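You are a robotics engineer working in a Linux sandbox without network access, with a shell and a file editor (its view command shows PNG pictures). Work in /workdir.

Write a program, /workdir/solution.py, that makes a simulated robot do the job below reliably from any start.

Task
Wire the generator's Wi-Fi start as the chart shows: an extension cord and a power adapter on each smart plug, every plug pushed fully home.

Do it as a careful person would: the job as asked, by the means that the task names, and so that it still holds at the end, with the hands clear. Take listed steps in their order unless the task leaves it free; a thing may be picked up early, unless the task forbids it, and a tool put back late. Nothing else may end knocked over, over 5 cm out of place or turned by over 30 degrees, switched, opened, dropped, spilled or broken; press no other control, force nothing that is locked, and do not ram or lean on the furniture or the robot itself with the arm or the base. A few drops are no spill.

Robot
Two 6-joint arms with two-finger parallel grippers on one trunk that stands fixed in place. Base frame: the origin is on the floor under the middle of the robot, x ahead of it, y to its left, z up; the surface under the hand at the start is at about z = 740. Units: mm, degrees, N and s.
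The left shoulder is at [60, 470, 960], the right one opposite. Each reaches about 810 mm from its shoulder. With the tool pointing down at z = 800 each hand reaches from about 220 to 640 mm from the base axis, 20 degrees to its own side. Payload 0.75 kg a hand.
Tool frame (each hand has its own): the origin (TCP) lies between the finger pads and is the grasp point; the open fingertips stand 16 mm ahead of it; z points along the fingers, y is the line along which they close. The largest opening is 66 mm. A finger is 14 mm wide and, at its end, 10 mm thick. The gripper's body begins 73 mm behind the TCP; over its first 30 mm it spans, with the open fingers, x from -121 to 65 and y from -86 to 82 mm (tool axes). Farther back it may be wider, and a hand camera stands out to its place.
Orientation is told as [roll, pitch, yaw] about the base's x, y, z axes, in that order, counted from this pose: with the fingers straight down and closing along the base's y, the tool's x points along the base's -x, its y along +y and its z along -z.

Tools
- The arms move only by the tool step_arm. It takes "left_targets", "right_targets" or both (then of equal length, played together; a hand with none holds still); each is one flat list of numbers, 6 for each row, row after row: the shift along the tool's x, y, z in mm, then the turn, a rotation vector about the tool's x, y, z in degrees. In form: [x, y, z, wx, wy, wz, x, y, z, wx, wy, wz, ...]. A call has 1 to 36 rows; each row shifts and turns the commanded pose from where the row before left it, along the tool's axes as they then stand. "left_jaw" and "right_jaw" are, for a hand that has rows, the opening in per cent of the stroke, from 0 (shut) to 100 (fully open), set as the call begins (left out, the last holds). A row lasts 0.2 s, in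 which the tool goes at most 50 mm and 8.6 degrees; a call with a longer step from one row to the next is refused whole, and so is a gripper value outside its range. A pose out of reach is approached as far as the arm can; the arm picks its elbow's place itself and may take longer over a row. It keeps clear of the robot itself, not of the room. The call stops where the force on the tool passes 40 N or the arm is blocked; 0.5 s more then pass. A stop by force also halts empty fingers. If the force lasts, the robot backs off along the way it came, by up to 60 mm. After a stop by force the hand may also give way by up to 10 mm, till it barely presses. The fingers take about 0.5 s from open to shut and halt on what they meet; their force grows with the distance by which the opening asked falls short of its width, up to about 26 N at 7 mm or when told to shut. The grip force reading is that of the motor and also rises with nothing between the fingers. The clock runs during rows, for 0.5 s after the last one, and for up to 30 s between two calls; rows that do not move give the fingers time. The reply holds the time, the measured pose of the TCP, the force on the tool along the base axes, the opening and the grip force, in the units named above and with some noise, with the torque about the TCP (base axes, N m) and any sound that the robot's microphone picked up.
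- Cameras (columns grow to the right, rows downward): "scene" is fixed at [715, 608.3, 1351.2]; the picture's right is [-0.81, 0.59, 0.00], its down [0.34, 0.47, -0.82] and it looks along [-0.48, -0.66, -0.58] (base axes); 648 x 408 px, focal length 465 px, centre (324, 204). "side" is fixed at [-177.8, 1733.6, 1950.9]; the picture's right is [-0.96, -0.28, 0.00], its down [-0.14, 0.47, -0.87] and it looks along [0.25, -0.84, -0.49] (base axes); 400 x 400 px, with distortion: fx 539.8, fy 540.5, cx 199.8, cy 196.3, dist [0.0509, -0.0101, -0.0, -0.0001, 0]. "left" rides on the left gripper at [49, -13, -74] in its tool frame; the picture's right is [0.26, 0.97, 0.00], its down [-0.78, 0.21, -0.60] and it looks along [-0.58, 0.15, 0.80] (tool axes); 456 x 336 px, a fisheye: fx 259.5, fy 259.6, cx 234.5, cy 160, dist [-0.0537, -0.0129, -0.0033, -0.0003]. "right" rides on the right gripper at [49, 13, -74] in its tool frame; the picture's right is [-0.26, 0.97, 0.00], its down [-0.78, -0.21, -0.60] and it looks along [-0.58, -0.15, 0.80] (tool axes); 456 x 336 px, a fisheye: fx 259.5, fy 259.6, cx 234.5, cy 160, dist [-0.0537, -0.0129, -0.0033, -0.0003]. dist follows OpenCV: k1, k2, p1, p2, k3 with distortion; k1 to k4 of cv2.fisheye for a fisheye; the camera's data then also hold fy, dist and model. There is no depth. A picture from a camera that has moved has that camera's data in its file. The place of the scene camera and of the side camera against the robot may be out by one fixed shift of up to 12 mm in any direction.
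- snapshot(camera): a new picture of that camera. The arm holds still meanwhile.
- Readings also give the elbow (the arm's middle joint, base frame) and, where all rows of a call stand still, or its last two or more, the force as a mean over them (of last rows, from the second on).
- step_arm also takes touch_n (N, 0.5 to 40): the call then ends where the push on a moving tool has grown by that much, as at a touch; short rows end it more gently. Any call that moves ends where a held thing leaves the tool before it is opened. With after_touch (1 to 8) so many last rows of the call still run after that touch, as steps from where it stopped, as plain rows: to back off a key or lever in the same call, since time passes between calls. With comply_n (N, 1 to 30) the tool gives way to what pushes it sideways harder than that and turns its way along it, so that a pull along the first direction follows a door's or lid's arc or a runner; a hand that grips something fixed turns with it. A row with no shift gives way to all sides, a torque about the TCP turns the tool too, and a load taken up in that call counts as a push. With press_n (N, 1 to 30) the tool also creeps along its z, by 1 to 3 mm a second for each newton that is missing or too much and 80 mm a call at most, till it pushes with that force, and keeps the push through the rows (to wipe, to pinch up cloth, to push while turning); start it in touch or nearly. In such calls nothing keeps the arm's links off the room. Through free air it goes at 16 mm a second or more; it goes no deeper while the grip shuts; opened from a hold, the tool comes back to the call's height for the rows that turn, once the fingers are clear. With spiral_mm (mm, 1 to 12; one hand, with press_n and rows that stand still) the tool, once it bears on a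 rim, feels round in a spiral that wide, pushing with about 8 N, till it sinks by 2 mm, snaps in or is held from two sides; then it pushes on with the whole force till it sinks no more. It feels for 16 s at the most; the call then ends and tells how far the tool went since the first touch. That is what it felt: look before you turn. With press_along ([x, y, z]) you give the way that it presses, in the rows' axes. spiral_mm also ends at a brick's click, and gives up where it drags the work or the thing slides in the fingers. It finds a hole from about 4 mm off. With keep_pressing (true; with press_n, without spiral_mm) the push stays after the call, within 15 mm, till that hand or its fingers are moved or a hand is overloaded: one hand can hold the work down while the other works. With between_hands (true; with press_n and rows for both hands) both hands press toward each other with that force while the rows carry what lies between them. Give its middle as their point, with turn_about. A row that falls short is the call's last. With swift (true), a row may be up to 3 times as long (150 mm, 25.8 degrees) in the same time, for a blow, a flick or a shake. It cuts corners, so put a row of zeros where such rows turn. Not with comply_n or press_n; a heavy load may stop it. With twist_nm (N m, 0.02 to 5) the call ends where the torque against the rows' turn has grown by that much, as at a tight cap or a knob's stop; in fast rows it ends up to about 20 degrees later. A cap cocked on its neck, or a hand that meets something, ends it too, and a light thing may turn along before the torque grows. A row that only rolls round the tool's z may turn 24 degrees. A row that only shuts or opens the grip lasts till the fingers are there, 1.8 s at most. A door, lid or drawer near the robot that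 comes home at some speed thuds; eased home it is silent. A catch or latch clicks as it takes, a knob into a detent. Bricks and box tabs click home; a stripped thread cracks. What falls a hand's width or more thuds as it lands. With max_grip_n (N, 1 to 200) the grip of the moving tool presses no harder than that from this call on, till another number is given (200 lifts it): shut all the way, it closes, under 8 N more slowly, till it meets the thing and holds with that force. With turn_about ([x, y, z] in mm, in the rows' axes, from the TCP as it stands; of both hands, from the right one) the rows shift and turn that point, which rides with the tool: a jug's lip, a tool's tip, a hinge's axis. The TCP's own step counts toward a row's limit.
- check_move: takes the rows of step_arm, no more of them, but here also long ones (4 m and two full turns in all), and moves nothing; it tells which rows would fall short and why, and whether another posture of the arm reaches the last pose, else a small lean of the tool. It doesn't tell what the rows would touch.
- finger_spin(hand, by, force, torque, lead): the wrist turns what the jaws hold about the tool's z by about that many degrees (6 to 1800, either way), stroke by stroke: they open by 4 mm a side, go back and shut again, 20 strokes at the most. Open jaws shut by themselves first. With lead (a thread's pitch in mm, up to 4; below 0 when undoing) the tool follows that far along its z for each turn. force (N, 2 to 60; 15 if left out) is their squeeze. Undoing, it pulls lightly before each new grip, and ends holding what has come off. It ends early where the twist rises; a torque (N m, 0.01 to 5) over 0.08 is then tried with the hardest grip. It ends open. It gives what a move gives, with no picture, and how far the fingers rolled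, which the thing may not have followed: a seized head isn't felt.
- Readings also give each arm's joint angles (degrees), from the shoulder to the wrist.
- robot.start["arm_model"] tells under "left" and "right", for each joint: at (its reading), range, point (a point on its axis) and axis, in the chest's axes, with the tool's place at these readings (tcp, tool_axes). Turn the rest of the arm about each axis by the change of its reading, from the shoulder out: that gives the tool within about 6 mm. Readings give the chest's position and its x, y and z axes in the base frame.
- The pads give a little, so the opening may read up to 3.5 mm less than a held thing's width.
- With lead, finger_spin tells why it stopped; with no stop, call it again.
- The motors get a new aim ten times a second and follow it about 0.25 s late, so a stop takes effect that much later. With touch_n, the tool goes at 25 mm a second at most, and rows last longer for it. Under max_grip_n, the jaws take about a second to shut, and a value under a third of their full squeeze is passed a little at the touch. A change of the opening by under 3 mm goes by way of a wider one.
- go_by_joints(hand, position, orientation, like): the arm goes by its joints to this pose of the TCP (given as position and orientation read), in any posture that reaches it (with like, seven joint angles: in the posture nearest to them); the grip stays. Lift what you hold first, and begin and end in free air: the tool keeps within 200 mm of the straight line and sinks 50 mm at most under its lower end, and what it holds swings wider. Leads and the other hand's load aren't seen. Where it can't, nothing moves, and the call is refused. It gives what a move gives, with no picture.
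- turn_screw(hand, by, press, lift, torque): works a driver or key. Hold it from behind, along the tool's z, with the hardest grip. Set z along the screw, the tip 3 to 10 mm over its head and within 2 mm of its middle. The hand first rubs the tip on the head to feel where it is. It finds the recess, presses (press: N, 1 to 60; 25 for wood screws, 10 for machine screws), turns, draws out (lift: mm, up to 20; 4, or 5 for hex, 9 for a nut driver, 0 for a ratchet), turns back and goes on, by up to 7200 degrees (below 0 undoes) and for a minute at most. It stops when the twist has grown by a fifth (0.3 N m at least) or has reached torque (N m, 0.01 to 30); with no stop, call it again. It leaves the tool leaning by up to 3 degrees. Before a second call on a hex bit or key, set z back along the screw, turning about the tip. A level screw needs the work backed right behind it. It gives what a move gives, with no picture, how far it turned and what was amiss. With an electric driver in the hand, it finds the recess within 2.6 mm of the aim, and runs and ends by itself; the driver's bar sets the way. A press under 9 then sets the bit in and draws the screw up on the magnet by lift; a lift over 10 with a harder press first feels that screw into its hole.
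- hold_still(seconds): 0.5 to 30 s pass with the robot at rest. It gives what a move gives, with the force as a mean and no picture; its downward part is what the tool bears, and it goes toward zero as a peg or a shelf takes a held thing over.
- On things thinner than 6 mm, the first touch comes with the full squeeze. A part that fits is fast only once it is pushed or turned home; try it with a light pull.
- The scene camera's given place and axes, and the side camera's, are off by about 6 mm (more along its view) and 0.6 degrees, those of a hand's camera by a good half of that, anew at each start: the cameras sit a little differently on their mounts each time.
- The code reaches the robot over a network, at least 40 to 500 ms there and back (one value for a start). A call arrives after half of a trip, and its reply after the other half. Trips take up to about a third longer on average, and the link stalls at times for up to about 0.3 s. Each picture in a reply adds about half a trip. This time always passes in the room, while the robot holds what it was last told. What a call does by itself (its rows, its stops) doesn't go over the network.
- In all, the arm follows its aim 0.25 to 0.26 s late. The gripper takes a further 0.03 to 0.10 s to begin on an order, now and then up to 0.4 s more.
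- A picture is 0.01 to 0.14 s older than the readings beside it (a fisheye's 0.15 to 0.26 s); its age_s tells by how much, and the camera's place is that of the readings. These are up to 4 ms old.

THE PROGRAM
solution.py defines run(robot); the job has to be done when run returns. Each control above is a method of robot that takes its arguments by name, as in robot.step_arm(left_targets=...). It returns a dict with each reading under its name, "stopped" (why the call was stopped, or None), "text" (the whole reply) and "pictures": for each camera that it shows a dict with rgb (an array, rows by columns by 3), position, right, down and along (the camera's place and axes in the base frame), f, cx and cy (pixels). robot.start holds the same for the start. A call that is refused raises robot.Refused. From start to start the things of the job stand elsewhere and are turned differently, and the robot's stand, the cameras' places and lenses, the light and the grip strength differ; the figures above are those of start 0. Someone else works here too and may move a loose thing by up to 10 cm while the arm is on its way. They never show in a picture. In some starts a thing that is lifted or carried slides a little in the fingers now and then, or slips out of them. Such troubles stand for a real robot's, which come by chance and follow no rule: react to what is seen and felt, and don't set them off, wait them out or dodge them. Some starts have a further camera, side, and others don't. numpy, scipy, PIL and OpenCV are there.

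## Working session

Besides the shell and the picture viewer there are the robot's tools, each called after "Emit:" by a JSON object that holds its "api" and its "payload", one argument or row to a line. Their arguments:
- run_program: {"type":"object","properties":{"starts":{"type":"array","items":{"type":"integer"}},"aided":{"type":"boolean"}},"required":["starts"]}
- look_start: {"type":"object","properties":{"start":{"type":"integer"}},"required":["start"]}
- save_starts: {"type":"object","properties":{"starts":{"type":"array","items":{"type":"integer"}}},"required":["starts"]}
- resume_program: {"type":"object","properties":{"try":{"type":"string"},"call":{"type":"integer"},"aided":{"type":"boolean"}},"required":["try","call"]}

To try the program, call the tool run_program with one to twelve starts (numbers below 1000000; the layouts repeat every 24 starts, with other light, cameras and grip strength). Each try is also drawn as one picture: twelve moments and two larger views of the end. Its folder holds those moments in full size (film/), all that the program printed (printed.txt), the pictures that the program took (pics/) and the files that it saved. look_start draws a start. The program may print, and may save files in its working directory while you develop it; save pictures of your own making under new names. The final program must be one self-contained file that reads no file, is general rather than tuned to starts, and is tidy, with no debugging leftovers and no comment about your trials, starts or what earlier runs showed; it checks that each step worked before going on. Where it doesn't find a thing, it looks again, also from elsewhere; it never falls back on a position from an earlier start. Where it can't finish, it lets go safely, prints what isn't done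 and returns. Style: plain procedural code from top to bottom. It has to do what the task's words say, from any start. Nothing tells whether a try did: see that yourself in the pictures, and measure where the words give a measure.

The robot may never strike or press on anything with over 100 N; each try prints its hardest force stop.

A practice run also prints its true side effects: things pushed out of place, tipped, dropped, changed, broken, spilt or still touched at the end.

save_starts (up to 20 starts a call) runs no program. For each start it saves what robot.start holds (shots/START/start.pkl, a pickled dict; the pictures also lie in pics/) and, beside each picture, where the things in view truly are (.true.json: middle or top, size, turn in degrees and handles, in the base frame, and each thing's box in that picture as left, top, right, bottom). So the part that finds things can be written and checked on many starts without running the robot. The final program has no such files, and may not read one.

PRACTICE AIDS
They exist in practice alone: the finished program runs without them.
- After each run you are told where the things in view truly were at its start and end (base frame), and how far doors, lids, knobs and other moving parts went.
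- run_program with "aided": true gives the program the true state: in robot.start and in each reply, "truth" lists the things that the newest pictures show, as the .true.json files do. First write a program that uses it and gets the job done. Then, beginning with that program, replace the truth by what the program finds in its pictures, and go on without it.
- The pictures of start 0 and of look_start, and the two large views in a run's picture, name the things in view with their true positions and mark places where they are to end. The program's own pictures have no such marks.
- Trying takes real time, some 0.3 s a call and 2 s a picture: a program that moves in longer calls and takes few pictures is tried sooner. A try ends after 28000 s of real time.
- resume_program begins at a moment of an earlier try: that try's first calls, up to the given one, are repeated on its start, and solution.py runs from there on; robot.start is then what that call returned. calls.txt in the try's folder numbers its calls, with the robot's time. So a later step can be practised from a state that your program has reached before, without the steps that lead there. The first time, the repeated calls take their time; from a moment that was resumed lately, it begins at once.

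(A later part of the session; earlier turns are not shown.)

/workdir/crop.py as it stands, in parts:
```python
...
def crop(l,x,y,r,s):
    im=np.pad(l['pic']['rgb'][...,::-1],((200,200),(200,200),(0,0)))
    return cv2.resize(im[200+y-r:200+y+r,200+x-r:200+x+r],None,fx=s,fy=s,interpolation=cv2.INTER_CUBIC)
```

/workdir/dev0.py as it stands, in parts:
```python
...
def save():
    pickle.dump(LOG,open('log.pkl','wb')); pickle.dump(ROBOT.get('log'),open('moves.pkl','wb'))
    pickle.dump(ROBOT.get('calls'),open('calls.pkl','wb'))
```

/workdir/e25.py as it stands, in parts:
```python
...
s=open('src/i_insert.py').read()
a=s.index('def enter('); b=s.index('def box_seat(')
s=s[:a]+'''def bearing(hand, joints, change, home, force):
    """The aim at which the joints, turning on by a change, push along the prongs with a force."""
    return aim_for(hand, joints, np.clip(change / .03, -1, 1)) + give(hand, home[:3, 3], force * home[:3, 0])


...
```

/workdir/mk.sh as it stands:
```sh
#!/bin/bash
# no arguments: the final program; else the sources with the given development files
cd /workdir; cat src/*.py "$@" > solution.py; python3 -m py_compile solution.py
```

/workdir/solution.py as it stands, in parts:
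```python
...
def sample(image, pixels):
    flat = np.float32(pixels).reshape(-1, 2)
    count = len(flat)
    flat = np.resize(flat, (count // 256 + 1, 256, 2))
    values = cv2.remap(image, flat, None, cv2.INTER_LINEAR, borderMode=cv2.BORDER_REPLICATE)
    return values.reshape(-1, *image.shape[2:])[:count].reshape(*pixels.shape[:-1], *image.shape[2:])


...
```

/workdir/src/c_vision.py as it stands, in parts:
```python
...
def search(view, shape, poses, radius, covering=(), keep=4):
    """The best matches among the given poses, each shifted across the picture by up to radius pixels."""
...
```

View /workdir/runs/046_start285/film.png

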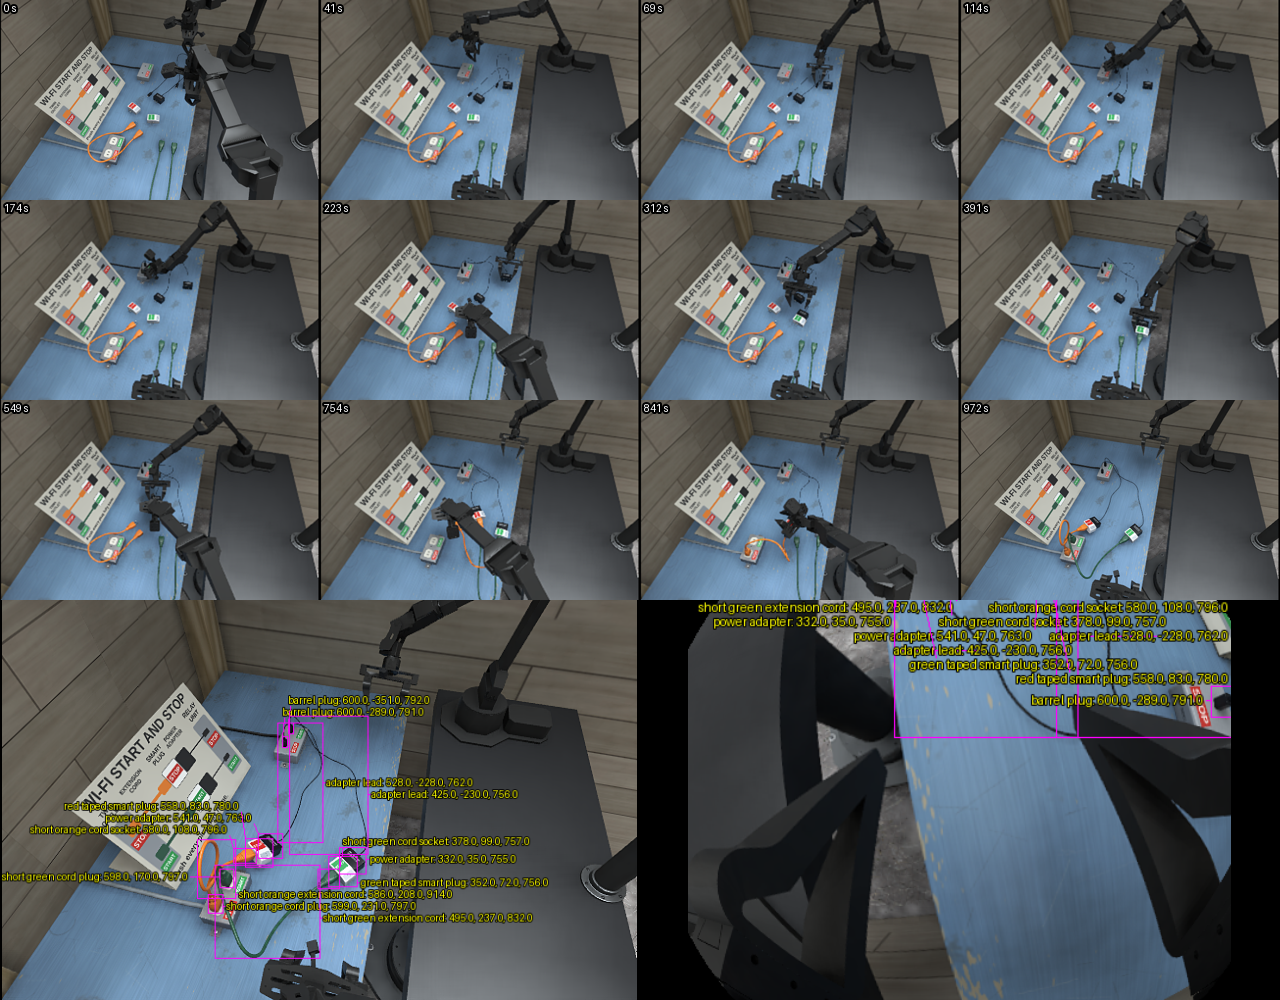

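```bash
cd /workdir && free -m | head -2; python3 - <<'E'
import glob,re,collections
C=collections.defaultdict(list)
for d in sorted(glob.glob('runs/03[6-8]_start*')+glob.glob('runs/04[1-6]_start*')):
    try: L=open(d+'/trace.txt').read().split('\n')
    except Exception: continue
    for i,l in enumerate(L):
        m=re.search(r'take (\w+) (green|orange) (plug|socket) G.* s(-?\d+) t\d+\) True',l)
        if m:
            r='?'
            for x in L[i+1:i+120]:
                if 'TROUBLE' in x: r='X:'+x.split('TROUBLE')[1][:44].replace('orange','').replace('green',''); break
                if ' pads ' in x: r='ok'; break
            C[(m.group(3),int(m.group(4)))].append(r)
for k in sorted(C): print(k,dict(collections.Counter(C[k])))
E
grep -nE 'fit m|pads|TROUBLE|opening' runs/046_start261/trace.txt | awk '$2>=372 && $2<=373' | cut -c1-130 | head -24
```

```text
               total        used        free      shared  buff/cache   available
Mem:            3987         365        3647          13         197        3621
('plug', -15) {'ok': 1, 'X: the  plug is not seen in the fingers': 4}
('plug', -4) {'ok': 13, 'X: something is in the way at the  plug': 3}
('plug', 0) {'ok': 112, 'X: something is in the way at the  plug': 17, 'X: the  plug is not seen in the fingers': 1, 'X: the hand does not settle over the  pl': 1, 'X: the  plug is not where it was': 5, 'X: the  plug has shifted in the fingers': 1, 'X: stopped in row 5 (left hand): the force on ': 1}
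('plug', 4) {'ok': 8, 'X: the  plug is not where it was': 6, 'X: something is in the way at the  plug': 1}
('socket', -15) {'ok': 2}
('socket', -9) {'ok': 1}
('socket', -4) {'ok': 5}
('socket', 0) {'ok': 121, 'X: something is in the way at the  socke': 2, 'X: stopped in row 1 (left hand): the force on ': 2}
('socket', 4) {'ok': 7}
('socket', 9) {'ok': 2}
571: 372   886     opening 27.9
573: 373   886     fit m0.30 sh0.84 d [-3.1  1.7  5.  -0.1  3.1 -0.3]
574: 373   886     fit m0.14 sh0.84 d [-1.8 -4.6  3.5  0.2  0.5  0.2]
575: 373   886     fit m0.13 sh0.83 d [-1.7 -5.3  2.5  0.1  0.3  0.3]
576: 373   886     fit m0.15 sh0.84 d [-0.9 -5.8  0.6 -0.2  0.2  0.9]
577: 373   886     fit m0.22 sh0.83 d [-0.9 -4.6 -3.1 -0.  -1.1  1. ]
578: 373   886     fit m0.28 sh0.83 d [-3.2  2.6  5.1 -0.8  3.5 -0.3]
579: 373   886     fit m0.13 sh0.84 d [-1.9 -4.1  4.6  0.   0.7  0.6]
580: 373   886     fit m0.13 sh0.84 d [-2.1 -5.   3.9  0.   0.6  0.5]
581: 373   886     fit m0.13 sh0.84 d [-1.2 -5.9  1.5 -0.1  0.1  1. ]
582: 373   886     fit m0.21 sh0.83 d [-2.1 -4.8 -2.9  0.1 -1.1  1.2]
583: 373   886     fit m0.23 sh0.84 d [-2.9  3.4  6.  -0.7  2.7 -0.6]
584: 373   886     fit m0.12 sh0.84 d [-1.9 -4.   5.1 -0.1  0.8  0.7]
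585: 373   886     fit m0.11 sh0.84 d [-2.1 -5.1  4.4  0.1  0.6  0.5]
586: 373   886     fit m0.12 sh0.84 d [-1.4 -6.3  2.4 -0.1  0.4  0.8]
587: 373   886     fit m0.21 sh0.83 d [-2.2 -5.6 -2.3 -0.1 -1.4  1.7]
588: 373   886     fit m0.19 sh0.89 d [-1.1 -1.8  2.4  0.1  1.3  0.3]
589: 373   886     fit m0.11 sh0.84 d [-1.7 -4.4  5.7  0.   0.7  0.3]
590: 373   886     fit m0.10 sh0.85 d [-1.8 -5.1  4.9  0.1  0.7  0.5]
591: 373   886     fit m0.11 sh0.85 d [-1.4 -6.2  3.4 -0.2  0.3  0.9]
592: 373   886     fit m0.19 sh0.84 d [-1.5 -6.4 -1.5 -0.2 -1.9  2.1]
593: 373   886     fit m0.18 sh0.90 d [-2.3  1.6  2.2  0.5  0.8 -0.5]
594: 373   886     fit m0.10 sh0.84 d [-1.3 -4.4  6.3  0.1  0.6 -0. ]
595: 373   886     fit m0.10 sh0.84 d [-1.5 -5.   6.2  0.1  0.8  0.4]
```

```bash
cd /workdir && ./mk.sh && awk 'length>120' solution.py; python3 - <<'E'
import ast,re,random
s=open('solution.py').read(); t=ast.parse(s)
loads={n.id for n in ast.walk(t) if isinstance(n,ast.Name) and isinstance(n.ctx,ast.Load)}
tops=[]
for n in t.body:
    if isinstance(n,(ast.FunctionDef,ast.ClassDef)): tops.append(n.name)
    elif isinstance(n,ast.Assign): tops+=[x.id for g in n.targets for x in ast.walk(g) if isinstance(x,ast.Name)]
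    elif isinstance(n,(ast.Import,ast.ImportFrom)): tops+=[(a.asname or a.name) for a in n.names]
print('unused',[x for x in tops if x not in loads],'dups',[x for x in set(tops) if tops.count(x)>1])
for f in [n for n in ast.walk(t) if isinstance(n,ast.FunctionDef)]:
    L={n.id for n in ast.walk(f) if isinstance(n,ast.Name) and isinstance(n.ctx,ast.Load)}
    S={n.id for n in ast.walk(f) if isinstance(n,ast.Name) and isinstance(n.ctx,ast.Store)}|{a.arg for a in f.args.args}
    if S-L-{'_'}: print(f.name,S-L-{'_'})
print([l for l in s.split('\n') if re.search(r'open\(|pickle|truth|DEV|debug|trial|TODO|\bprint\(',l)])
print(random.SystemRandom().sample(range(1000,1000000),10))
E
head -32 solution.py; md5sum solution.py; cp solution.py old/final_047.py; cp -r src old/src_047
```

```text
unused [] dups []
["        print(f'Trouble: {trouble}.')", "        print('Nothing is wired: not all parts were found.')", "    print('Not plugged in: ' + ', '.join(missing) + '.' if missing else 'Everything is plugged in.')"]
[708215, 344507, 797057, 487411, 924731, 702478, 866754, 336464, 466508, 428557]
from collections import namedtuple
from contextlib import suppress
from functools import cache
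from itertools import permutations, product

import cv2
import numpy as np
from scipy.linalg import block_diag
from scipy.optimize import least_squares
from scipy.spatial import ConvexHull, KDTree
from scipy.spatial.transform import Rotation


# ---------------------------------------------------------------- poses

def turn(vector):
    """Rotation matrix of a rotation vector in degrees."""
    return cv2.Rodrigues(np.radians(np.array(vector, float)))[0]


def angles(R):
    """Rotation vector in degrees of a rotation matrix."""
    return Rotation.from_matrix(R[:3, :3]).as_rotvec(degrees=True)


def pose(position=(0, 0, 0), rotation=(0, 0, 0)):
    """4 x 4 pose from a position and a rotation matrix or vector."""
    T = np.eye(4)
    T[:3, :3] = rotation if np.ndim(rotation) == 2 else turn(rotation)
    T[:3, 3] = position
    return T

686798e71ebf6c83131a74969bbc200e  solution.py
```

Emit:
{"api": "run_program", "payload": {
  "starts": [708215,344507,797057,487411,924731,702478,866754,336464,466508,428557]
}}

```text
start 708215: the program ran to its end; ended at 899 s after 475 calls; force stops 0; side effects: none; picture: runs/047_start708215/film.png
truly, at the start (base frame, mm): short orange extension cord middle [478.0, 250.0, 744.0]; short orange cord socket middle [444.0, 121.0, 750.0], turned 153.0 degrees; short orange cord plug middle [494.0, 87.0, 750.0], turned 154.0 degrees; short green extension cord middle [275.0, 276.0, 745.0]; short green cord socket middle [275.0, 124.0, 750.0], turned -168.0 degrees; short green cord plug middle [336.0, 128.0, 750.0], turned -169.0 degrees; adapter lead middle [434.0, -317.0, 743.0]; power adapter middle [432.0, -140.0, 755.0], turned -10.0 degrees; barrel plug middle [495.0, -151.0, 746.0], turned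 -9.0 degrees; adapter lead middle [418.0, -353.0, 744.0]; power adapter middle [305.0, -219.0, 755.0], turned 30.0 degrees; barrel plug middle [360.0, -185.0, 746.0], turned 28.0 degrees; green taped smart plug middle [386.0, -26.0, 755.0], turned -142.0 degrees; red taped smart plug middle [522.0, -14.0, 755.0], turned 175.0 degrees; wiring chart middle [709.0, 23.0, 873.0], turned -102.0 degrees
truly, at the end (base frame, mm): short orange extension cord middle [438.0, 288.0, 783.0]; short orange cord socket middle [432.0, 105.0, 756.0], turned 171.0 degrees; short orange cord plug middle [547.0, 282.0, 797.0], turned 90.0 degrees; short green extension cord middle [458.0, 288.0, 823.0]; short green cord socket middle [352.0, 138.0, 757.0], turned 153.0 degrees; short green cord plug middle [548.0, 219.0, 798.0], turned 90.0 degrees; adapter lead middle [467.0, -208.0, 764.0]; power adapter middle [420.0, 27.0, 755.0], turned -9.0 degrees; barrel plug middle [550.0, -239.0, 791.0], turned 74.0 degrees; adapter lead middle [419.0, -171.0, 761.0]; power adapter middle [316.0, 68.0, 755.0], turned -27.0 degrees; barrel plug middle [550.0, -301.0, 792.0], turned 149.0 degrees; green taped smart plug middle [331.0, 108.0, 756.0], turned 153.0 degrees; red taped smart plug middle [421.0, 69.0, 755.0], turned 171.0 degrees
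Everything is plugged in.

start 344507: the program ran to its end; ended at 1099 s after 481 calls; force stops 0; side effects: none; picture: runs/047_start344507/film.png
truly, at the start (base frame, mm): short orange extension cord middle [422.0, 247.0, 747.0]; short orange cord socket middle [479.0, 106.0, 751.0], turned -147.0 degrees; short orange cord plug middle [530.0, 129.0, 750.0], turned -147.0 degrees; short green extension cord middle [391.0, 127.0, 745.0]; short green cord socket middle [302.0, 5.0, 750.0], turned 158.0 degrees; short green cord plug middle [354.0, -32.0, 750.0], turned 155.0 degrees; adapter lead middle [510.0, -468.0, 743.0]; power adapter middle [462.0, -300.0, 755.0], turned 5.0 degrees; barrel plug middle [526.0, -291.0, 746.0], turned 5.0 degrees; adapter lead middle [400.0, -328.0, 743.0]; power adapter middle [392.0, -195.0, 755.0], turned 37.0 degrees; barrel plug middle [441.0, -154.0, 746.0], turned 37.0 degrees; green taped smart plug middle [456.0, -81.0, 755.0], turned 178.0 degrees; red taped smart plug middle [540.0, -66.0, 755.0], turned -175.0 degrees; wiring chart middle [741.0, -105.0, 873.0], turned -86.0 degrees
truly, at the end (base frame, mm): short orange extension cord middle [518.0, 267.0, 801.0]; short orange cord socket middle [478.0, 81.0, 756.0], turned 172.0 degrees; short orange cord plug middle [598.0, 231.0, 797.0], turned 90.0 degrees; short green extension cord middle [521.0, 252.0, 826.0]; short green cord socket middle [403.0, 117.0, 758.0], turned 146.0 degrees; short green cord plug middle [598.0, 169.0, 797.0], turned 92.0 degrees; adapter lead middle [518.0, -263.0, 768.0]; power adapter middle [468.0, 3.0, 755.0], turned -8.0 degrees; barrel plug middle [600.0, -289.0, 791.0], turned 75.0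 degrees; adapter lead middle [442.0, -219.0, 760.0]; power adapter middle [359.0, 52.0, 755.0], turned -34.0 degrees; barrel plug middle [600.0, -351.0, 791.0], turned 134.0 degrees; green taped smart plug middle [379.0, 90.0, 757.0], turned 146.0 degrees; red taped smart plug middle [468.0, 45.0, 755.0], turned 172.0 degrees
Everything is plugged in.

start 797057: the program ran to its end; ended at 1071 s after 477 calls; force stops 0; side effects: none; picture: runs/047_start797057/film.png
truly, at the start (base frame, mm): short orange extension cord middle [471.0, 255.0, 745.0]; short orange cord socket middle [416.0, 113.0, 750.0], turned 170.0 degrees; short orange cord plug middle [474.0, 95.0, 750.0], turned 170.0 degrees; short green extension cord middle [304.0, 194.0, 745.0]; short green cord socket middle [303.0, 41.0, 750.0], turned -169.0 degrees; short green cord plug middle [363.0, 45.0, 750.0], turned -169.0 degrees; adapter lead middle [499.0, -271.0, 743.0]; power adapter middle [460.0, -121.0, 755.0], turned 28.0 degrees; barrel plug middle [516.0, -89.0, 746.0], turned 28.0 degrees; adapter lead middle [387.0, -400.0, 743.0]; power adapter middle [330.0, -234.0, 755.0], turned 8.0 degrees; barrel plug middle [393.0, -222.0, 746.0], turned 8.0 degrees; green taped smart plug middle [440.0, 11.0, 755.0], turned -175.0 degrees; red taped smart plug middle [573.0, 0.0, 755.0], turned 160.0 degrees
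truly, at the end (base frame, mm): short orange extension cord middle [524.0, 322.0, 802.0]; short orange cord socket middle [496.0, 138.0, 755.0], turned 174.0 degrees; short orange cord plug middle [598.0, 281.0, 797.0], turned 90.0 degrees; short green extension cord middle [487.0, 253.0, 815.0]; short green cord socket middle [408.0, 77.0, 756.0], turned 161.0 degrees; short green cord plug middle [598.0, 219.0, 798.0], turned 90.0 degrees; adapter lead middle [484.0, -196.0, 762.0]; power adapter middle [489.0, 59.0, 755.0], turned -5.0 degrees; barrel plug middle [600.0, -239.0, 791.0], turned 75.0 degrees; adapter lead middle [444.0, -255.0, 757.0]; power adapter middle [382.0, 2.0, 755.0], turned -19.0 degrees; barrel plug middle [600.0, -301.0, 791.0], turned 75.0 degrees; red taped smart plug middle [488.0, 102.0, 755.0], turned 175.0 degrees; green taped smart plug middle [391.0, 44.0, 755.0], turned 161.0 degrees
Everything is plugged in.

start 487411: the program ran to its end; ended at 1029 s after 457 calls; force stops 0; side effects: none; picture: runs/047_start487411/film.png
truly, at the start (base frame, mm): short orange extension cord middle [458.0, 298.0, 745.0]; short orange cord socket middle [440.0, 146.0, 750.0], turned -175.0 degrees; short orange cord plug middle [501.0, 143.0, 750.0], turned -175.0 degrees; short green extension cord middle [363.0, 250.0, 745.0]; short green cord socket middle [309.0, 107.0, 750.0], turned 171.0 degrees; short green cord plug middle [367.0, 89.0, 750.0], turned 171.0 degrees; adapter lead middle [504.0, -280.0, 743.0]; power adapter middle [496.0, -119.0, 755.0], turned 10.0 degrees; barrel plug middle [558.0, -105.0, 746.0], turned 10.0 degrees; adapter lead middle [384.0, -392.0, 743.0]; power adapter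 middle [362.0, -218.0, 755.0], turned -3.0 degrees; barrel plug middle [426.0, -219.0, 746.0], turned -3.0 degrees; green taped smart plug middle [427.0, -1.0, 755.0], turned 153.0 degrees; red taped smart plug middle [548.0, -13.0, 755.0], turned 152.0 degrees
truly, at the end (base frame, mm): short orange extension cord middle [531.0, 343.0, 815.0]; short orange cord socket middle [482.0, 173.0, 757.0], turned 171.0 degrees; short orange cord plug middle [598.0, 281.0, 798.0], turned 91.0 degrees; short green extension cord middle [524.0, 298.0, 819.0]; short green cord socket middle [413.0, 156.0, 756.0], turned 148.0 degrees; short green cord plug middle [598.0, 219.0, 797.0], turned 92.0 degrees; adapter lead middle [504.0, -186.0, 763.0]; power adapter middle [470.0, 95.0, 755.0], turned -9.0 degrees; barrel plug middle [600.0, -239.0, 791.0], turned 76.0 degrees; adapter lead middle [430.0, -185.0, 757.0]; power adapter middle [371.0, 89.0, 755.0], turned -32.0 degrees; barrel plug middle [600.0, -301.0, 791.0], turned 75.0 degrees; green taped smart plug middle [389.0, 127.0, 756.0], turned 148.0 degrees; red taped smart plug middle [472.0, 138.0, 756.0], turned 171.0 degrees
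Everything is plugged in.

start 924731: the program ran to its end; ended at 1026 s after 463 calls; force stops 0; side effects: none; picture: runs/047_start924731/film.png
truly, at the start (base frame, mm): short orange extension cord middle [422.0, 247.0, 747.0]; short orange cord socket middle [479.0, 106.0, 751.0], turned -147.0 degrees; short orange cord plug middle [530.0, 129.0, 750.0], turned -147.0 degrees; short green extension cord middle [391.0, 127.0, 745.0]; short green cord socket middle [302.0, 5.0, 750.0], turned 158.0 degrees; short green cord plug middle [354.0, -32.0, 750.0], turned 155.0 degrees; adapter lead middle [510.0, -468.0, 743.0]; power adapter middle [462.0, -300.0, 755.0], turned 5.0 degrees; barrel plug middle [526.0, -291.0, 746.0], turned 5.0 degrees; adapter lead middle [400.0, -328.0, 743.0]; power adapter middle [392.0, -195.0, 755.0], turned 37.0 degrees; barrel plug middle [441.0, -154.0, 746.0], turned 37.0 degrees; green taped smart plug middle [456.0, -81.0, 755.0], turned 178.0 degrees; red taped smart plug middle [540.0, -66.0, 755.0], turned -175.0 degrees; wiring chart middle [741.0, -105.0, 873.0], turned -86.0 degrees
truly, at the end (base frame, mm): short orange extension cord middle [517.0, 279.0, 810.0]; short orange cord socket middle [472.0, 102.0, 756.0], turned 172.0 degrees; short orange cord plug middle [598.0, 231.0, 796.0], turned 91.0 degrees; short green extension cord middle [514.0, 250.0, 824.0]; short green cord socket middle [391.0, 117.0, 757.0], turned 144.0 degrees; short green cord plug middle [598.0, 169.0, 796.0], turned 91.0 degrees; adapter lead middle [522.0, -250.0, 768.0]; power adapter middle [461.0, 24.0, 755.0], turned -8.0 degrees; barrel plug middle [600.0, -289.0, 791.0], turned 74.0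 degrees; adapter lead middle [436.0, -217.0, 761.0]; power adapter middle [345.0, 53.0, 756.0], turned -36.0 degrees; barrel plug middle [600.0, -351.0, 791.0], turned 134.0 degrees; green taped smart plug middle [365.0, 90.0, 756.0], turned 144.0 degrees; red taped smart plug middle [462.0, 66.0, 756.0], turned 172.0 degrees
Everything is plugged in.

start 702478: the program ran to its end; ended at 864 s after 430 calls; force stops 0; side effects: none; picture: runs/047_start702478/film.png
truly, at the start (base frame, mm): short orange extension cord middle [469.0, 236.0, 745.0]; short orange cord socket middle [454.0, 85.0, 750.0], turned -173.0 degrees; short orange cord plug middle [506.0, 81.0, 750.0], turned -179.0 degrees; short green extension cord middle [367.0, 270.0, 744.0]; short green cord socket middle [315.0, 129.0, 750.0], turned 172.0 degrees; short green cord plug middle [367.0, 107.0, 750.0], turned 171.0 degrees; adapter lead middle [490.0, -294.0, 743.0]; power adapter middle [464.0, -126.0, 755.0], turned 7.0 degrees; barrel plug middle [528.0, -116.0, 746.0], turned 7.0 degrees; adapter lead middle [377.0, -306.0, 743.0]; power adapter middle [323.0, -139.0, 755.0], turned 7.0 degrees; barrel plug middle [386.0, -128.0, 746.0], turned 7.0 degrees; green taped smart plug middle [394.0, -6.0, 755.0], turned 173.0 degrees; red taped smart plug middle [526.0, 2.0, 755.0], turned 179.0 degrees; wiring chart middle [738.0, -39.0, 873.0], turned -90.0 degrees
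truly, at the end (base frame, mm): short orange extension cord middle [520.0, 330.0, 807.0]; short orange cord socket middle [479.0, 151.0, 756.0], turned 172.0 degrees; short orange cord plug middle [597.0, 281.0, 796.0], turned 90.0 degrees; short green extension cord middle [513.0, 293.0, 827.0]; short green cord socket middle [408.0, 149.0, 758.0], turned 151.0 degrees; short green cord plug middle [597.0, 219.0, 797.0], turned 90.0 degrees; adapter lead middle [487.0, -192.0, 763.0]; power adapter middle [468.0, 73.0, 756.0], turned -8.0 degrees; barrel plug middle [600.0, -239.0, 791.0], turned 75.0 degrees; adapter lead middle [430.0, -195.0, 757.0]; power adapter middle [368.0, 79.0, 755.0], turned -29.0 degrees; barrel plug middle [600.0, -301.0, 791.0], turned 75.0 degrees; green taped smart plug middle [385.0, 119.0, 757.0], turned 151.0 degrees; red taped smart plug middle [469.0, 115.0, 756.0], turned 172.0 degrees
Everything is plugged in.

start 866754: the program ran to its end; ended at 959 s after 435 calls; force stops 0; side effects: none; picture: runs/047_start866754/film.png
truly, at the start (base frame, mm): short orange extension cord middle [431.0, 206.0, 744.0]; short orange cord socket middle [442.0, 50.0, 750.0], turned -145.0 degrees; short orange cord plug middle [496.0, 78.0, 750.0], turned -145.0 degrees; short green extension cord middle [356.0, 281.0, 745.0]; short green cord socket middle [310.0, 135.0, 750.0], turned 174.0 degrees; short green cord plug middle [369.0, 121.0, 750.0], turned 174.0 degrees; adapter lead middle [449.0, -323.0, 743.0]; power adapter middle [458.0, -148.0, 755.0], turned -13.0 degrees; barrel plug middle [521.0, -160.0, 746.0], turned -13.0 degrees; adapter lead middle [311.0, -333.0, 743.0]; power adapter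 middle [320.0, -158.0, 755.0], turned -14.0 degrees; barrel plug middle [383.0, -170.0, 746.0], turned -14.0 degrees; green taped smart plug middle [435.0, -51.0, 755.0], turned 167.0 degrees; red taped smart plug middle [552.0, -55.0, 755.0], turned -167.0 degrees
truly, at the end (base frame, mm): short orange extension cord middle [615.0, 296.0, 808.0]; short orange cord socket middle [508.0, 162.0, 757.0], turned 171.0 degrees; short orange cord plug middle [598.0, 231.0, 797.0], turned 91.0 degrees; short green extension cord middle [510.0, 249.0, 824.0]; short green cord socket middle [385.0, 116.0, 756.0], turned 143.0 degrees; short green cord plug middle [598.0, 169.0, 796.0], turned 90.0 degrees; adapter lead middle [516.0, -205.0, 762.0]; power adapter middle [496.0, 84.0, 755.0], turned -9.0 degrees; barrel plug middle [600.0, -289.0, 791.0], turned 76.0 degrees; adapter lead middle [436.0, -218.0, 757.0]; power adapter middle [337.0, 53.0, 755.0], turned -37.0 degrees; barrel plug middle [600.0, -351.0, 791.0], turned 136.0 degrees; green taped smart plug middle [359.0, 89.0, 756.0], turned 143.0 degrees; red taped smart plug middle [497.0, 127.0, 756.0], turned 171.0 degrees
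Everything is plugged in.

start 336464: the program ran to its end; ended at 867 s after 446 calls; force stops 0; side effects: none; picture: runs/047_start336464/film.png
truly, at the start (base frame, mm): short orange extension cord middle [485.0, 265.0, 745.0]; short orange cord socket middle [483.0, 112.0, 750.0], turned -169.0 degrees; short orange cord plug middle [543.0, 116.0, 750.0], turned -169.0 degrees; short green extension cord middle [271.0, 313.0, 744.0]; short green cord socket middle [330.0, 172.0, 750.0], turned -146.0 degrees; short green cord plug middle [384.0, 199.0, 750.0], turned -146.0 degrees; adapter lead middle [511.0, -272.0, 743.0]; power adapter middle [548.0, -108.0, 755.0], turned -16.0 degrees; barrel plug middle [610.0, -124.0, 746.0], turned -16.0 degrees; adapter lead middle [329.0, -429.0, 743.0]; power adapter middle [311.0, -255.0, 755.0], turned -5.0 degrees; barrel plug middle [375.0, -257.0, 746.0], turned -5.0 degrees; green taped smart plug middle [482.0, 33.0, 755.0], turned -178.0 degrees; red taped smart plug middle [580.0, -7.0, 755.0], turned 164.0 degrees
truly, at the end (base frame, mm): short orange extension cord middle [527.0, 336.0, 806.0]; short orange cord socket middle [487.0, 160.0, 756.0], turned 173.0 degrees; short orange cord plug middle [598.0, 281.0, 797.0], turned 90.0 degrees; short green extension cord middle [513.0, 298.0, 825.0]; short green cord socket middle [399.0, 158.0, 758.0], turned 147.0 degrees; short green cord plug middle [597.0, 219.0, 797.0], turned 90.0 degrees; adapter lead middle [506.0, -195.0, 761.0]; power adapter middle [478.0, 81.0, 755.0], turned -7.0 degrees; barrel plug middle [600.0, -239.0, 792.0], turned 76.0 degrees; adapter lead middle [445.0, -184.0, 757.0]; power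 adapter middle [356.0, 92.0, 755.0], turned -33.0 degrees; barrel plug middle [600.0, -301.0, 791.0], turned 149.0 degrees; green taped smart plug middle [375.0, 130.0, 756.0], turned 147.0 degrees; red taped smart plug middle [478.0, 124.0, 756.0], turned 173.0 degrees
Everything is plugged in.

start 466508: the program ran to its end; ended at 957 s after 477 calls; force stops 0; side effects: none; picture: runs/047_start466508/film.png
truly, at the start (base frame, mm): short orange extension cord middle [575.0, 248.0, 785.0]; short orange cord socket middle [471.0, 150.0, 749.0], turned 160.0 degrees; short orange cord plug middle [524.0, 120.0, 750.0], turned 156.0 degrees; short green extension cord middle [409.0, 334.0, 745.0]; short green cord socket middle [315.0, 213.0, 750.0], turned 153.0 degrees; short green cord plug middle [366.0, 179.0, 750.0], turned 153.0 degrees; adapter lead middle [508.0, -420.0, 743.0]; power adapter middle [439.0, -259.0, 755.0], turned 13.0 degrees; barrel plug middle [501.0, -243.0, 746.0], turned 13.0 degrees; adapter lead middle [370.0, -358.0, 743.0]; power adapter middle [334.0, -210.0, 755.0], turned 30.0 degrees; barrel plug middle [389.0, -175.0, 746.0], turned 30.0 degrees; green taped smart plug middle [453.0, 6.0, 755.0], turned -177.0 degrees; red taped smart plug middle [534.0, -9.0, 755.0], turned 179.0 degrees
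truly, at the end (base frame, mm): short orange extension cord middle [554.0, 345.0, 883.0]; short orange cord socket middle [516.0, 288.0, 757.0], turned 159.0 degrees; short orange cord plug middle [598.0, 281.0, 798.0], turned 88.0 degrees; short green extension cord middle [495.0, 303.0, 831.0]; short green cord socket middle [390.0, 171.0, 756.0], turned 152.0 degrees; short green cord plug middle [597.0, 220.0, 797.0], turned 91.0 degrees; adapter lead middle [488.0, -81.0, 758.0]; power adapter middle [487.0, 214.0, 755.0], turned -21.0 degrees; barrel plug middle [600.0, -239.0, 792.0], turned 75.0 degrees; adapter lead middle [414.0, -171.0, 757.0]; power adapter middle [352.0, 101.0, 755.0], turned -28.0 degrees; barrel plug middle [600.0, -301.0, 791.0], turned 75.0 degrees; red taped smart plug middle [498.0, 256.0, 756.0], turned 159.0 degrees; green taped smart plug middle [368.0, 141.0, 756.0], turned 152.0 degrees
Trouble: the hand cannot reach STOP on the outlet.
Everything is plugged in.

start 428557: the program ran to its end; ended at 935 s after 479 calls; force stops 0; side effects: none; picture: runs/047_start428557/film.png
truly, at the start (base frame, mm): short orange extension cord middle [504.0, 298.0, 747.0]; short orange cord socket middle [457.0, 157.0, 750.0], turned 168.0 degrees; short orange cord plug middle [515.0, 138.0, 750.0], turned 168.0 degrees; short green extension cord middle [421.0, 265.0, 745.0]; short green cord socket middle [313.0, 158.0, 750.0], turned 146.0 degrees; short green cord plug middle [358.0, 118.0, 750.0], turned 146.0 degrees; adapter lead middle [500.0, -277.0, 743.0]; power adapter middle [495.0, -108.0, 755.0], turned 0.0 degrees; barrel plug middle [559.0, -105.0, 746.0], turned 0.0 degrees; adapter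 lead middle [327.0, -389.0, 743.0]; power adapter middle [355.0, -216.0, 755.0], turned -20.0 degrees; barrel plug middle [416.0, -235.0, 746.0], turned -20.0 degrees; green taped smart plug middle [390.0, -2.0, 755.0], turned 178.0 degrees; red taped smart plug middle [582.0, 5.0, 755.0], turned 155.0 degrees
truly, at the end (base frame, mm): short orange extension cord middle [509.0, 323.0, 818.0]; short orange cord socket middle [490.0, 149.0, 755.0], turned 174.0 degrees; short orange cord plug middle [598.0, 281.0, 797.0], turned 90.0 degrees; short green extension cord middle [509.0, 278.0, 822.0]; short green cord socket middle [438.0, 114.0, 756.0], turned 163.0 degrees; short green cord plug middle [598.0, 219.0, 797.0], turned 91.0 degrees; adapter lead middle [476.0, -187.0, 759.0]; power adapter middle [482.0, 70.0, 755.0], turned -6.0 degrees; barrel plug middle [600.0, -239.0, 792.0], turned 74.0 degrees; adapter lead middle [446.0, -228.0, 757.0]; power adapter middle [415.0, 39.0, 755.0], turned -17.0 degrees; barrel plug middle [600.0, -301.0, 791.0], turned 75.0 degrees; green taped smart plug middle [423.0, 81.0, 756.0], turned 163.0 degrees; red taped smart plug middle [482.0, 112.0, 755.0], turned 175.0 degrees
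Everything is plugged in.
```

```bash
cd /workdir; md5sum solution.py; ls runs/047_start466508 runs/047_start466508/film | head -40; head -c 600 runs/047_start466508/calls.txt; echo; for d in runs/047_start*; do echo $d snaps $(grep -c -i snap\\b $d/calls.txt) other $(grep -ciE 'thud|pop|crack|slip|left the' $d/calls.txt); done
python3 - <<'E'
import numpy as np
# true end positions: orange socket, red smart, its adapter | green socket, green smart, its adapter
R={708215:[(432,105,756),(421,69,755),(420,27,755),(352,138,757),(331,108,756),(316,68,755)],
344507:[(478,81,756),(468,45,755),(468,3,755),(403,117,758),(379,90,757),(359,52,755)],
797057:[(496,138,755),(488,102,755),(489,59,755),(408,77,756),(391,44,755),(382,2,755)],
487411:[(482,173,757),(472,138,756),(470,95,755),(413,156,756),(389,127,756),(371,89,755)],
924731:[(472,102,756),(462,66,756),(461,24,755),(391,117,757),(365,90,756),(345,53,756)],
702478:[(479,151,756),(469,115,756),(468,73,756),(408,149,758),(385,119,757),(368,79,755)],
866754:[(508,162,757),(497,127,756),(496,84,755),(385,116,756),(359,89,756),(337,53,755)],
336464:[(487,160,756),(478,124,756),(478,81,755),(399,158,758),(375,130,756),(356,92,755)],
466508:[(516,288,757),(498,256,756),(487,214,755),(390,171,756),(368,141,756),(352,101,755)],
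428557:[(490,149,755),(482,112,755),(482,70,755),(438,114,756),(423,81,756),(415,39,755)]}
for s,p in R.items():
    p=np.array(p,float); print(s,[round(float(np.linalg.norm(p[a]-p[b])),1) for a,b in ((0,1),(3,4),(1,2),(4,5))])
from PIL import Image
import glob
ims=[]
for s in R:
    f=sorted(glob.glob(f'runs/047_start{s}/film/*'))
    im=Image.open(f'runs/047_start{s}/film.png').convert('RGB'); w,h=im.size
    ims.append(im.crop((w*3//4,400,w,600)).resize((400,250)))
M=Image.new('RGB',(1600,750))
for i,im in enumerate(ims): M.paste(im,(i%4*400,i//4*250))
M.save('v/ends047.png')
E
```

```text
686798e71ebf6c83131a74969bbc200e  solution.py
runs/047_start466508:
calls.txt
film
film.png
pics
printed.txt
solution.py

runs/047_start466508/film:
00_0s.png
01_42s.png
02_81s.png
03_105s.png
04_155s.png
05_220s.png
06_314s.png
07_445s.png
08_616s.png
09_723s.png
10_848s.png
11_957s.png
1 7.5 s step_arm
2 7.6 s snapshot
3 13.9 s step_arm
4 14.0 s snapshot
5 21.5 s step_arm
6 21.6 s snapshot
7 26.9 s step_arm
8 27.1 s snapshot
9 32.6 s step_arm
10 36.7 s step_arm
11 36.8 s snapshot
12 41.8 s step_arm
13 41.9 s snapshot
14 46.9 s step_arm
15 47.0 s snapshot
16 50.2 s step_arm
17 50.4 s snapshot
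18 55.1 s step_arm
19 61.6 s step_arm
20 61.7 s snapshot
21 65.2 s step_arm
22 65.3 s snapshot
23 68.6 s step_arm
24 68.8 s snapshot
25 70.6 s step_arm
26 72.4 s step_arm
27 74.1 s step_arm
28 74.2 s snapshot
29 80.8 s step_arm
30 80.9 s snapshot
31 82.6 s step_arm
32 82.7 s snapshot
33 
runs/047_start336464 snaps 0 other 0
runs/047_start344507 snaps 0 other 0
runs/047_start428557 snaps 0 other 0
runs/047_start466508 snaps 0 other 0
runs/047_start487411 snaps 0 other 0
runs/047_start702478 snaps 0 other 0
runs/047_start708215 snaps 0 other 0
runs/047_start797057 snaps 0 other 0
runs/047_start866754 snaps 0 other 0
runs/047_start924731 snaps 0 other 0
708215 [37.7, 36.6, 42.0, 42.7]
344507 [37.4, 36.1, 42.0, 43.0]
797057 [36.9, 37.1, 43.0, 43.0]
487411 [36.4, 37.6, 43.1, 42.1]
924731 [37.4, 37.5, 42.0, 42.1]
702478 [37.4, 37.8, 42.0, 43.5]
866754 [36.7, 37.5, 43.0, 42.2]
336464 [37.1, 36.9, 43.0, 42.5]
466508 [36.7, 37.2, 43.4, 43.1]
428557 [37.9, 36.2, 42.0, 42.8]
```

View /workdir/runs/047_start466508/film.png

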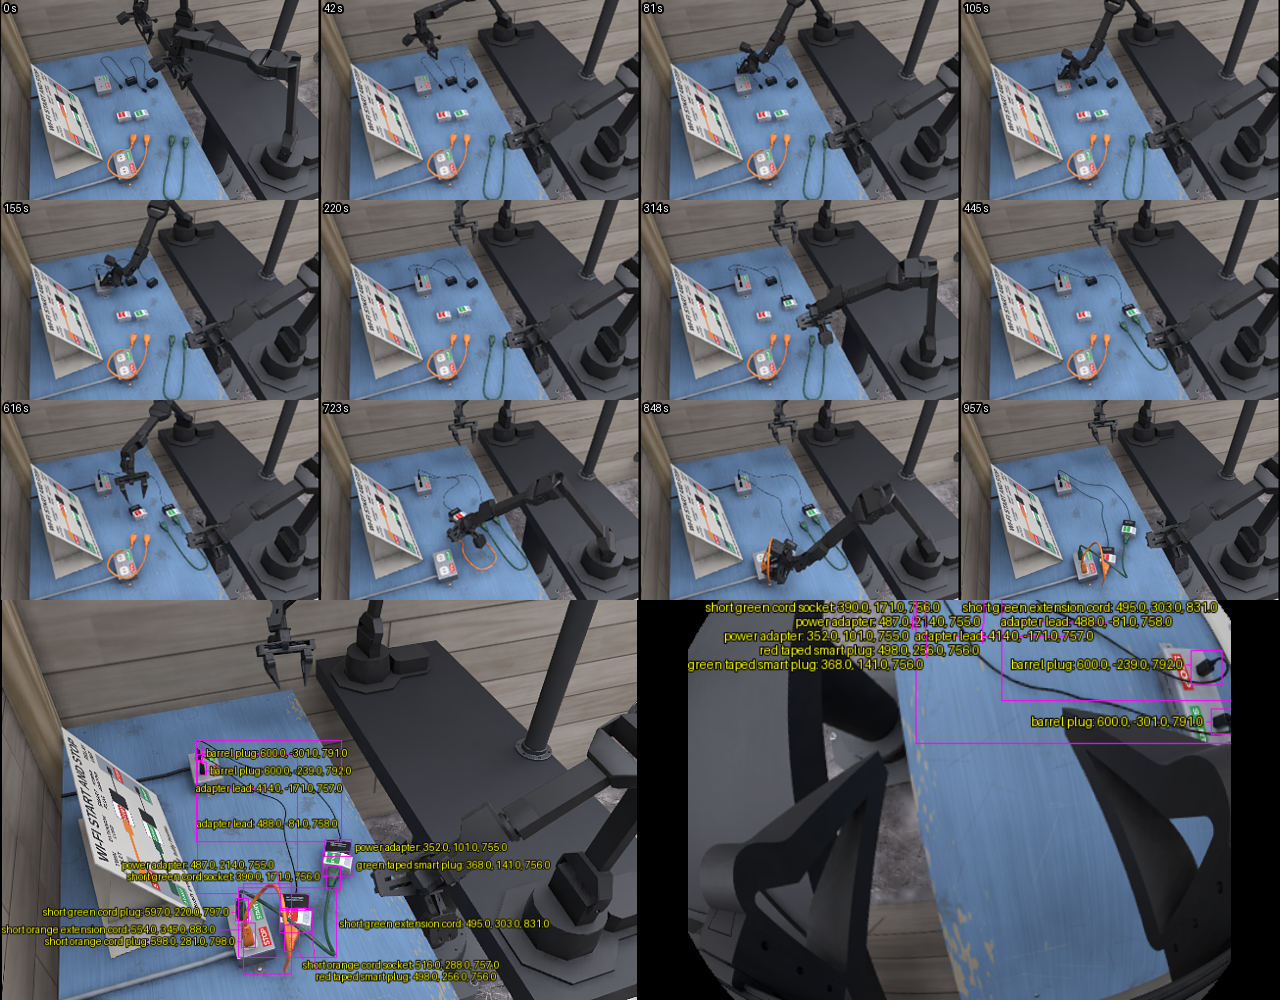

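View /workdir/v/ends047.png

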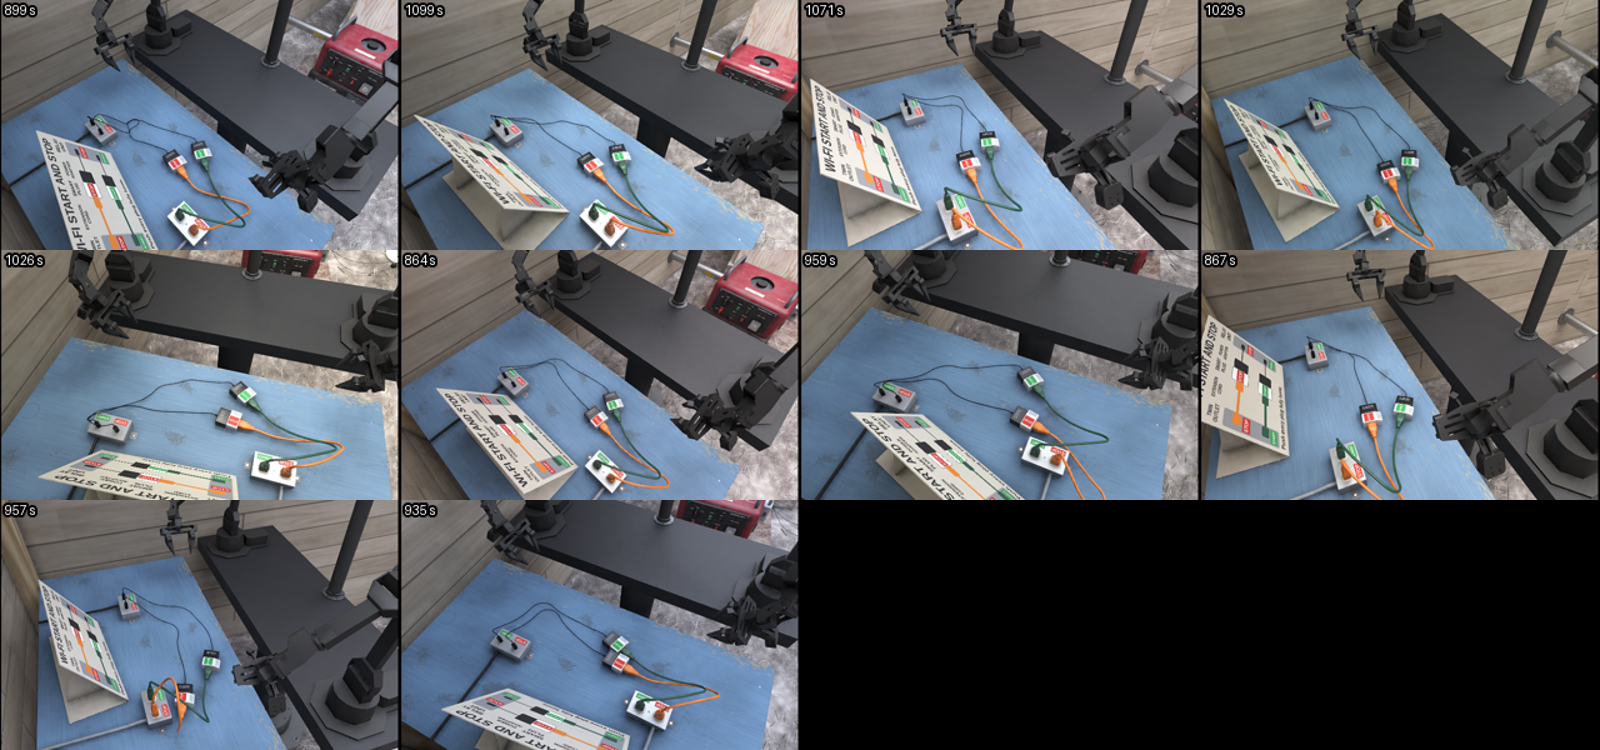

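```bash
cd /workdir && cmp solution.py runs/047_start466508/solution.py && echo "solution.py is the validated file"; cat runs/047_start*/printed.txt | sort | uniq -c
```

```text
solution.py is the validated file
     10 Everything is plugged in.
      1 Trouble: the hand cannot reach STOP on the outlet.
```

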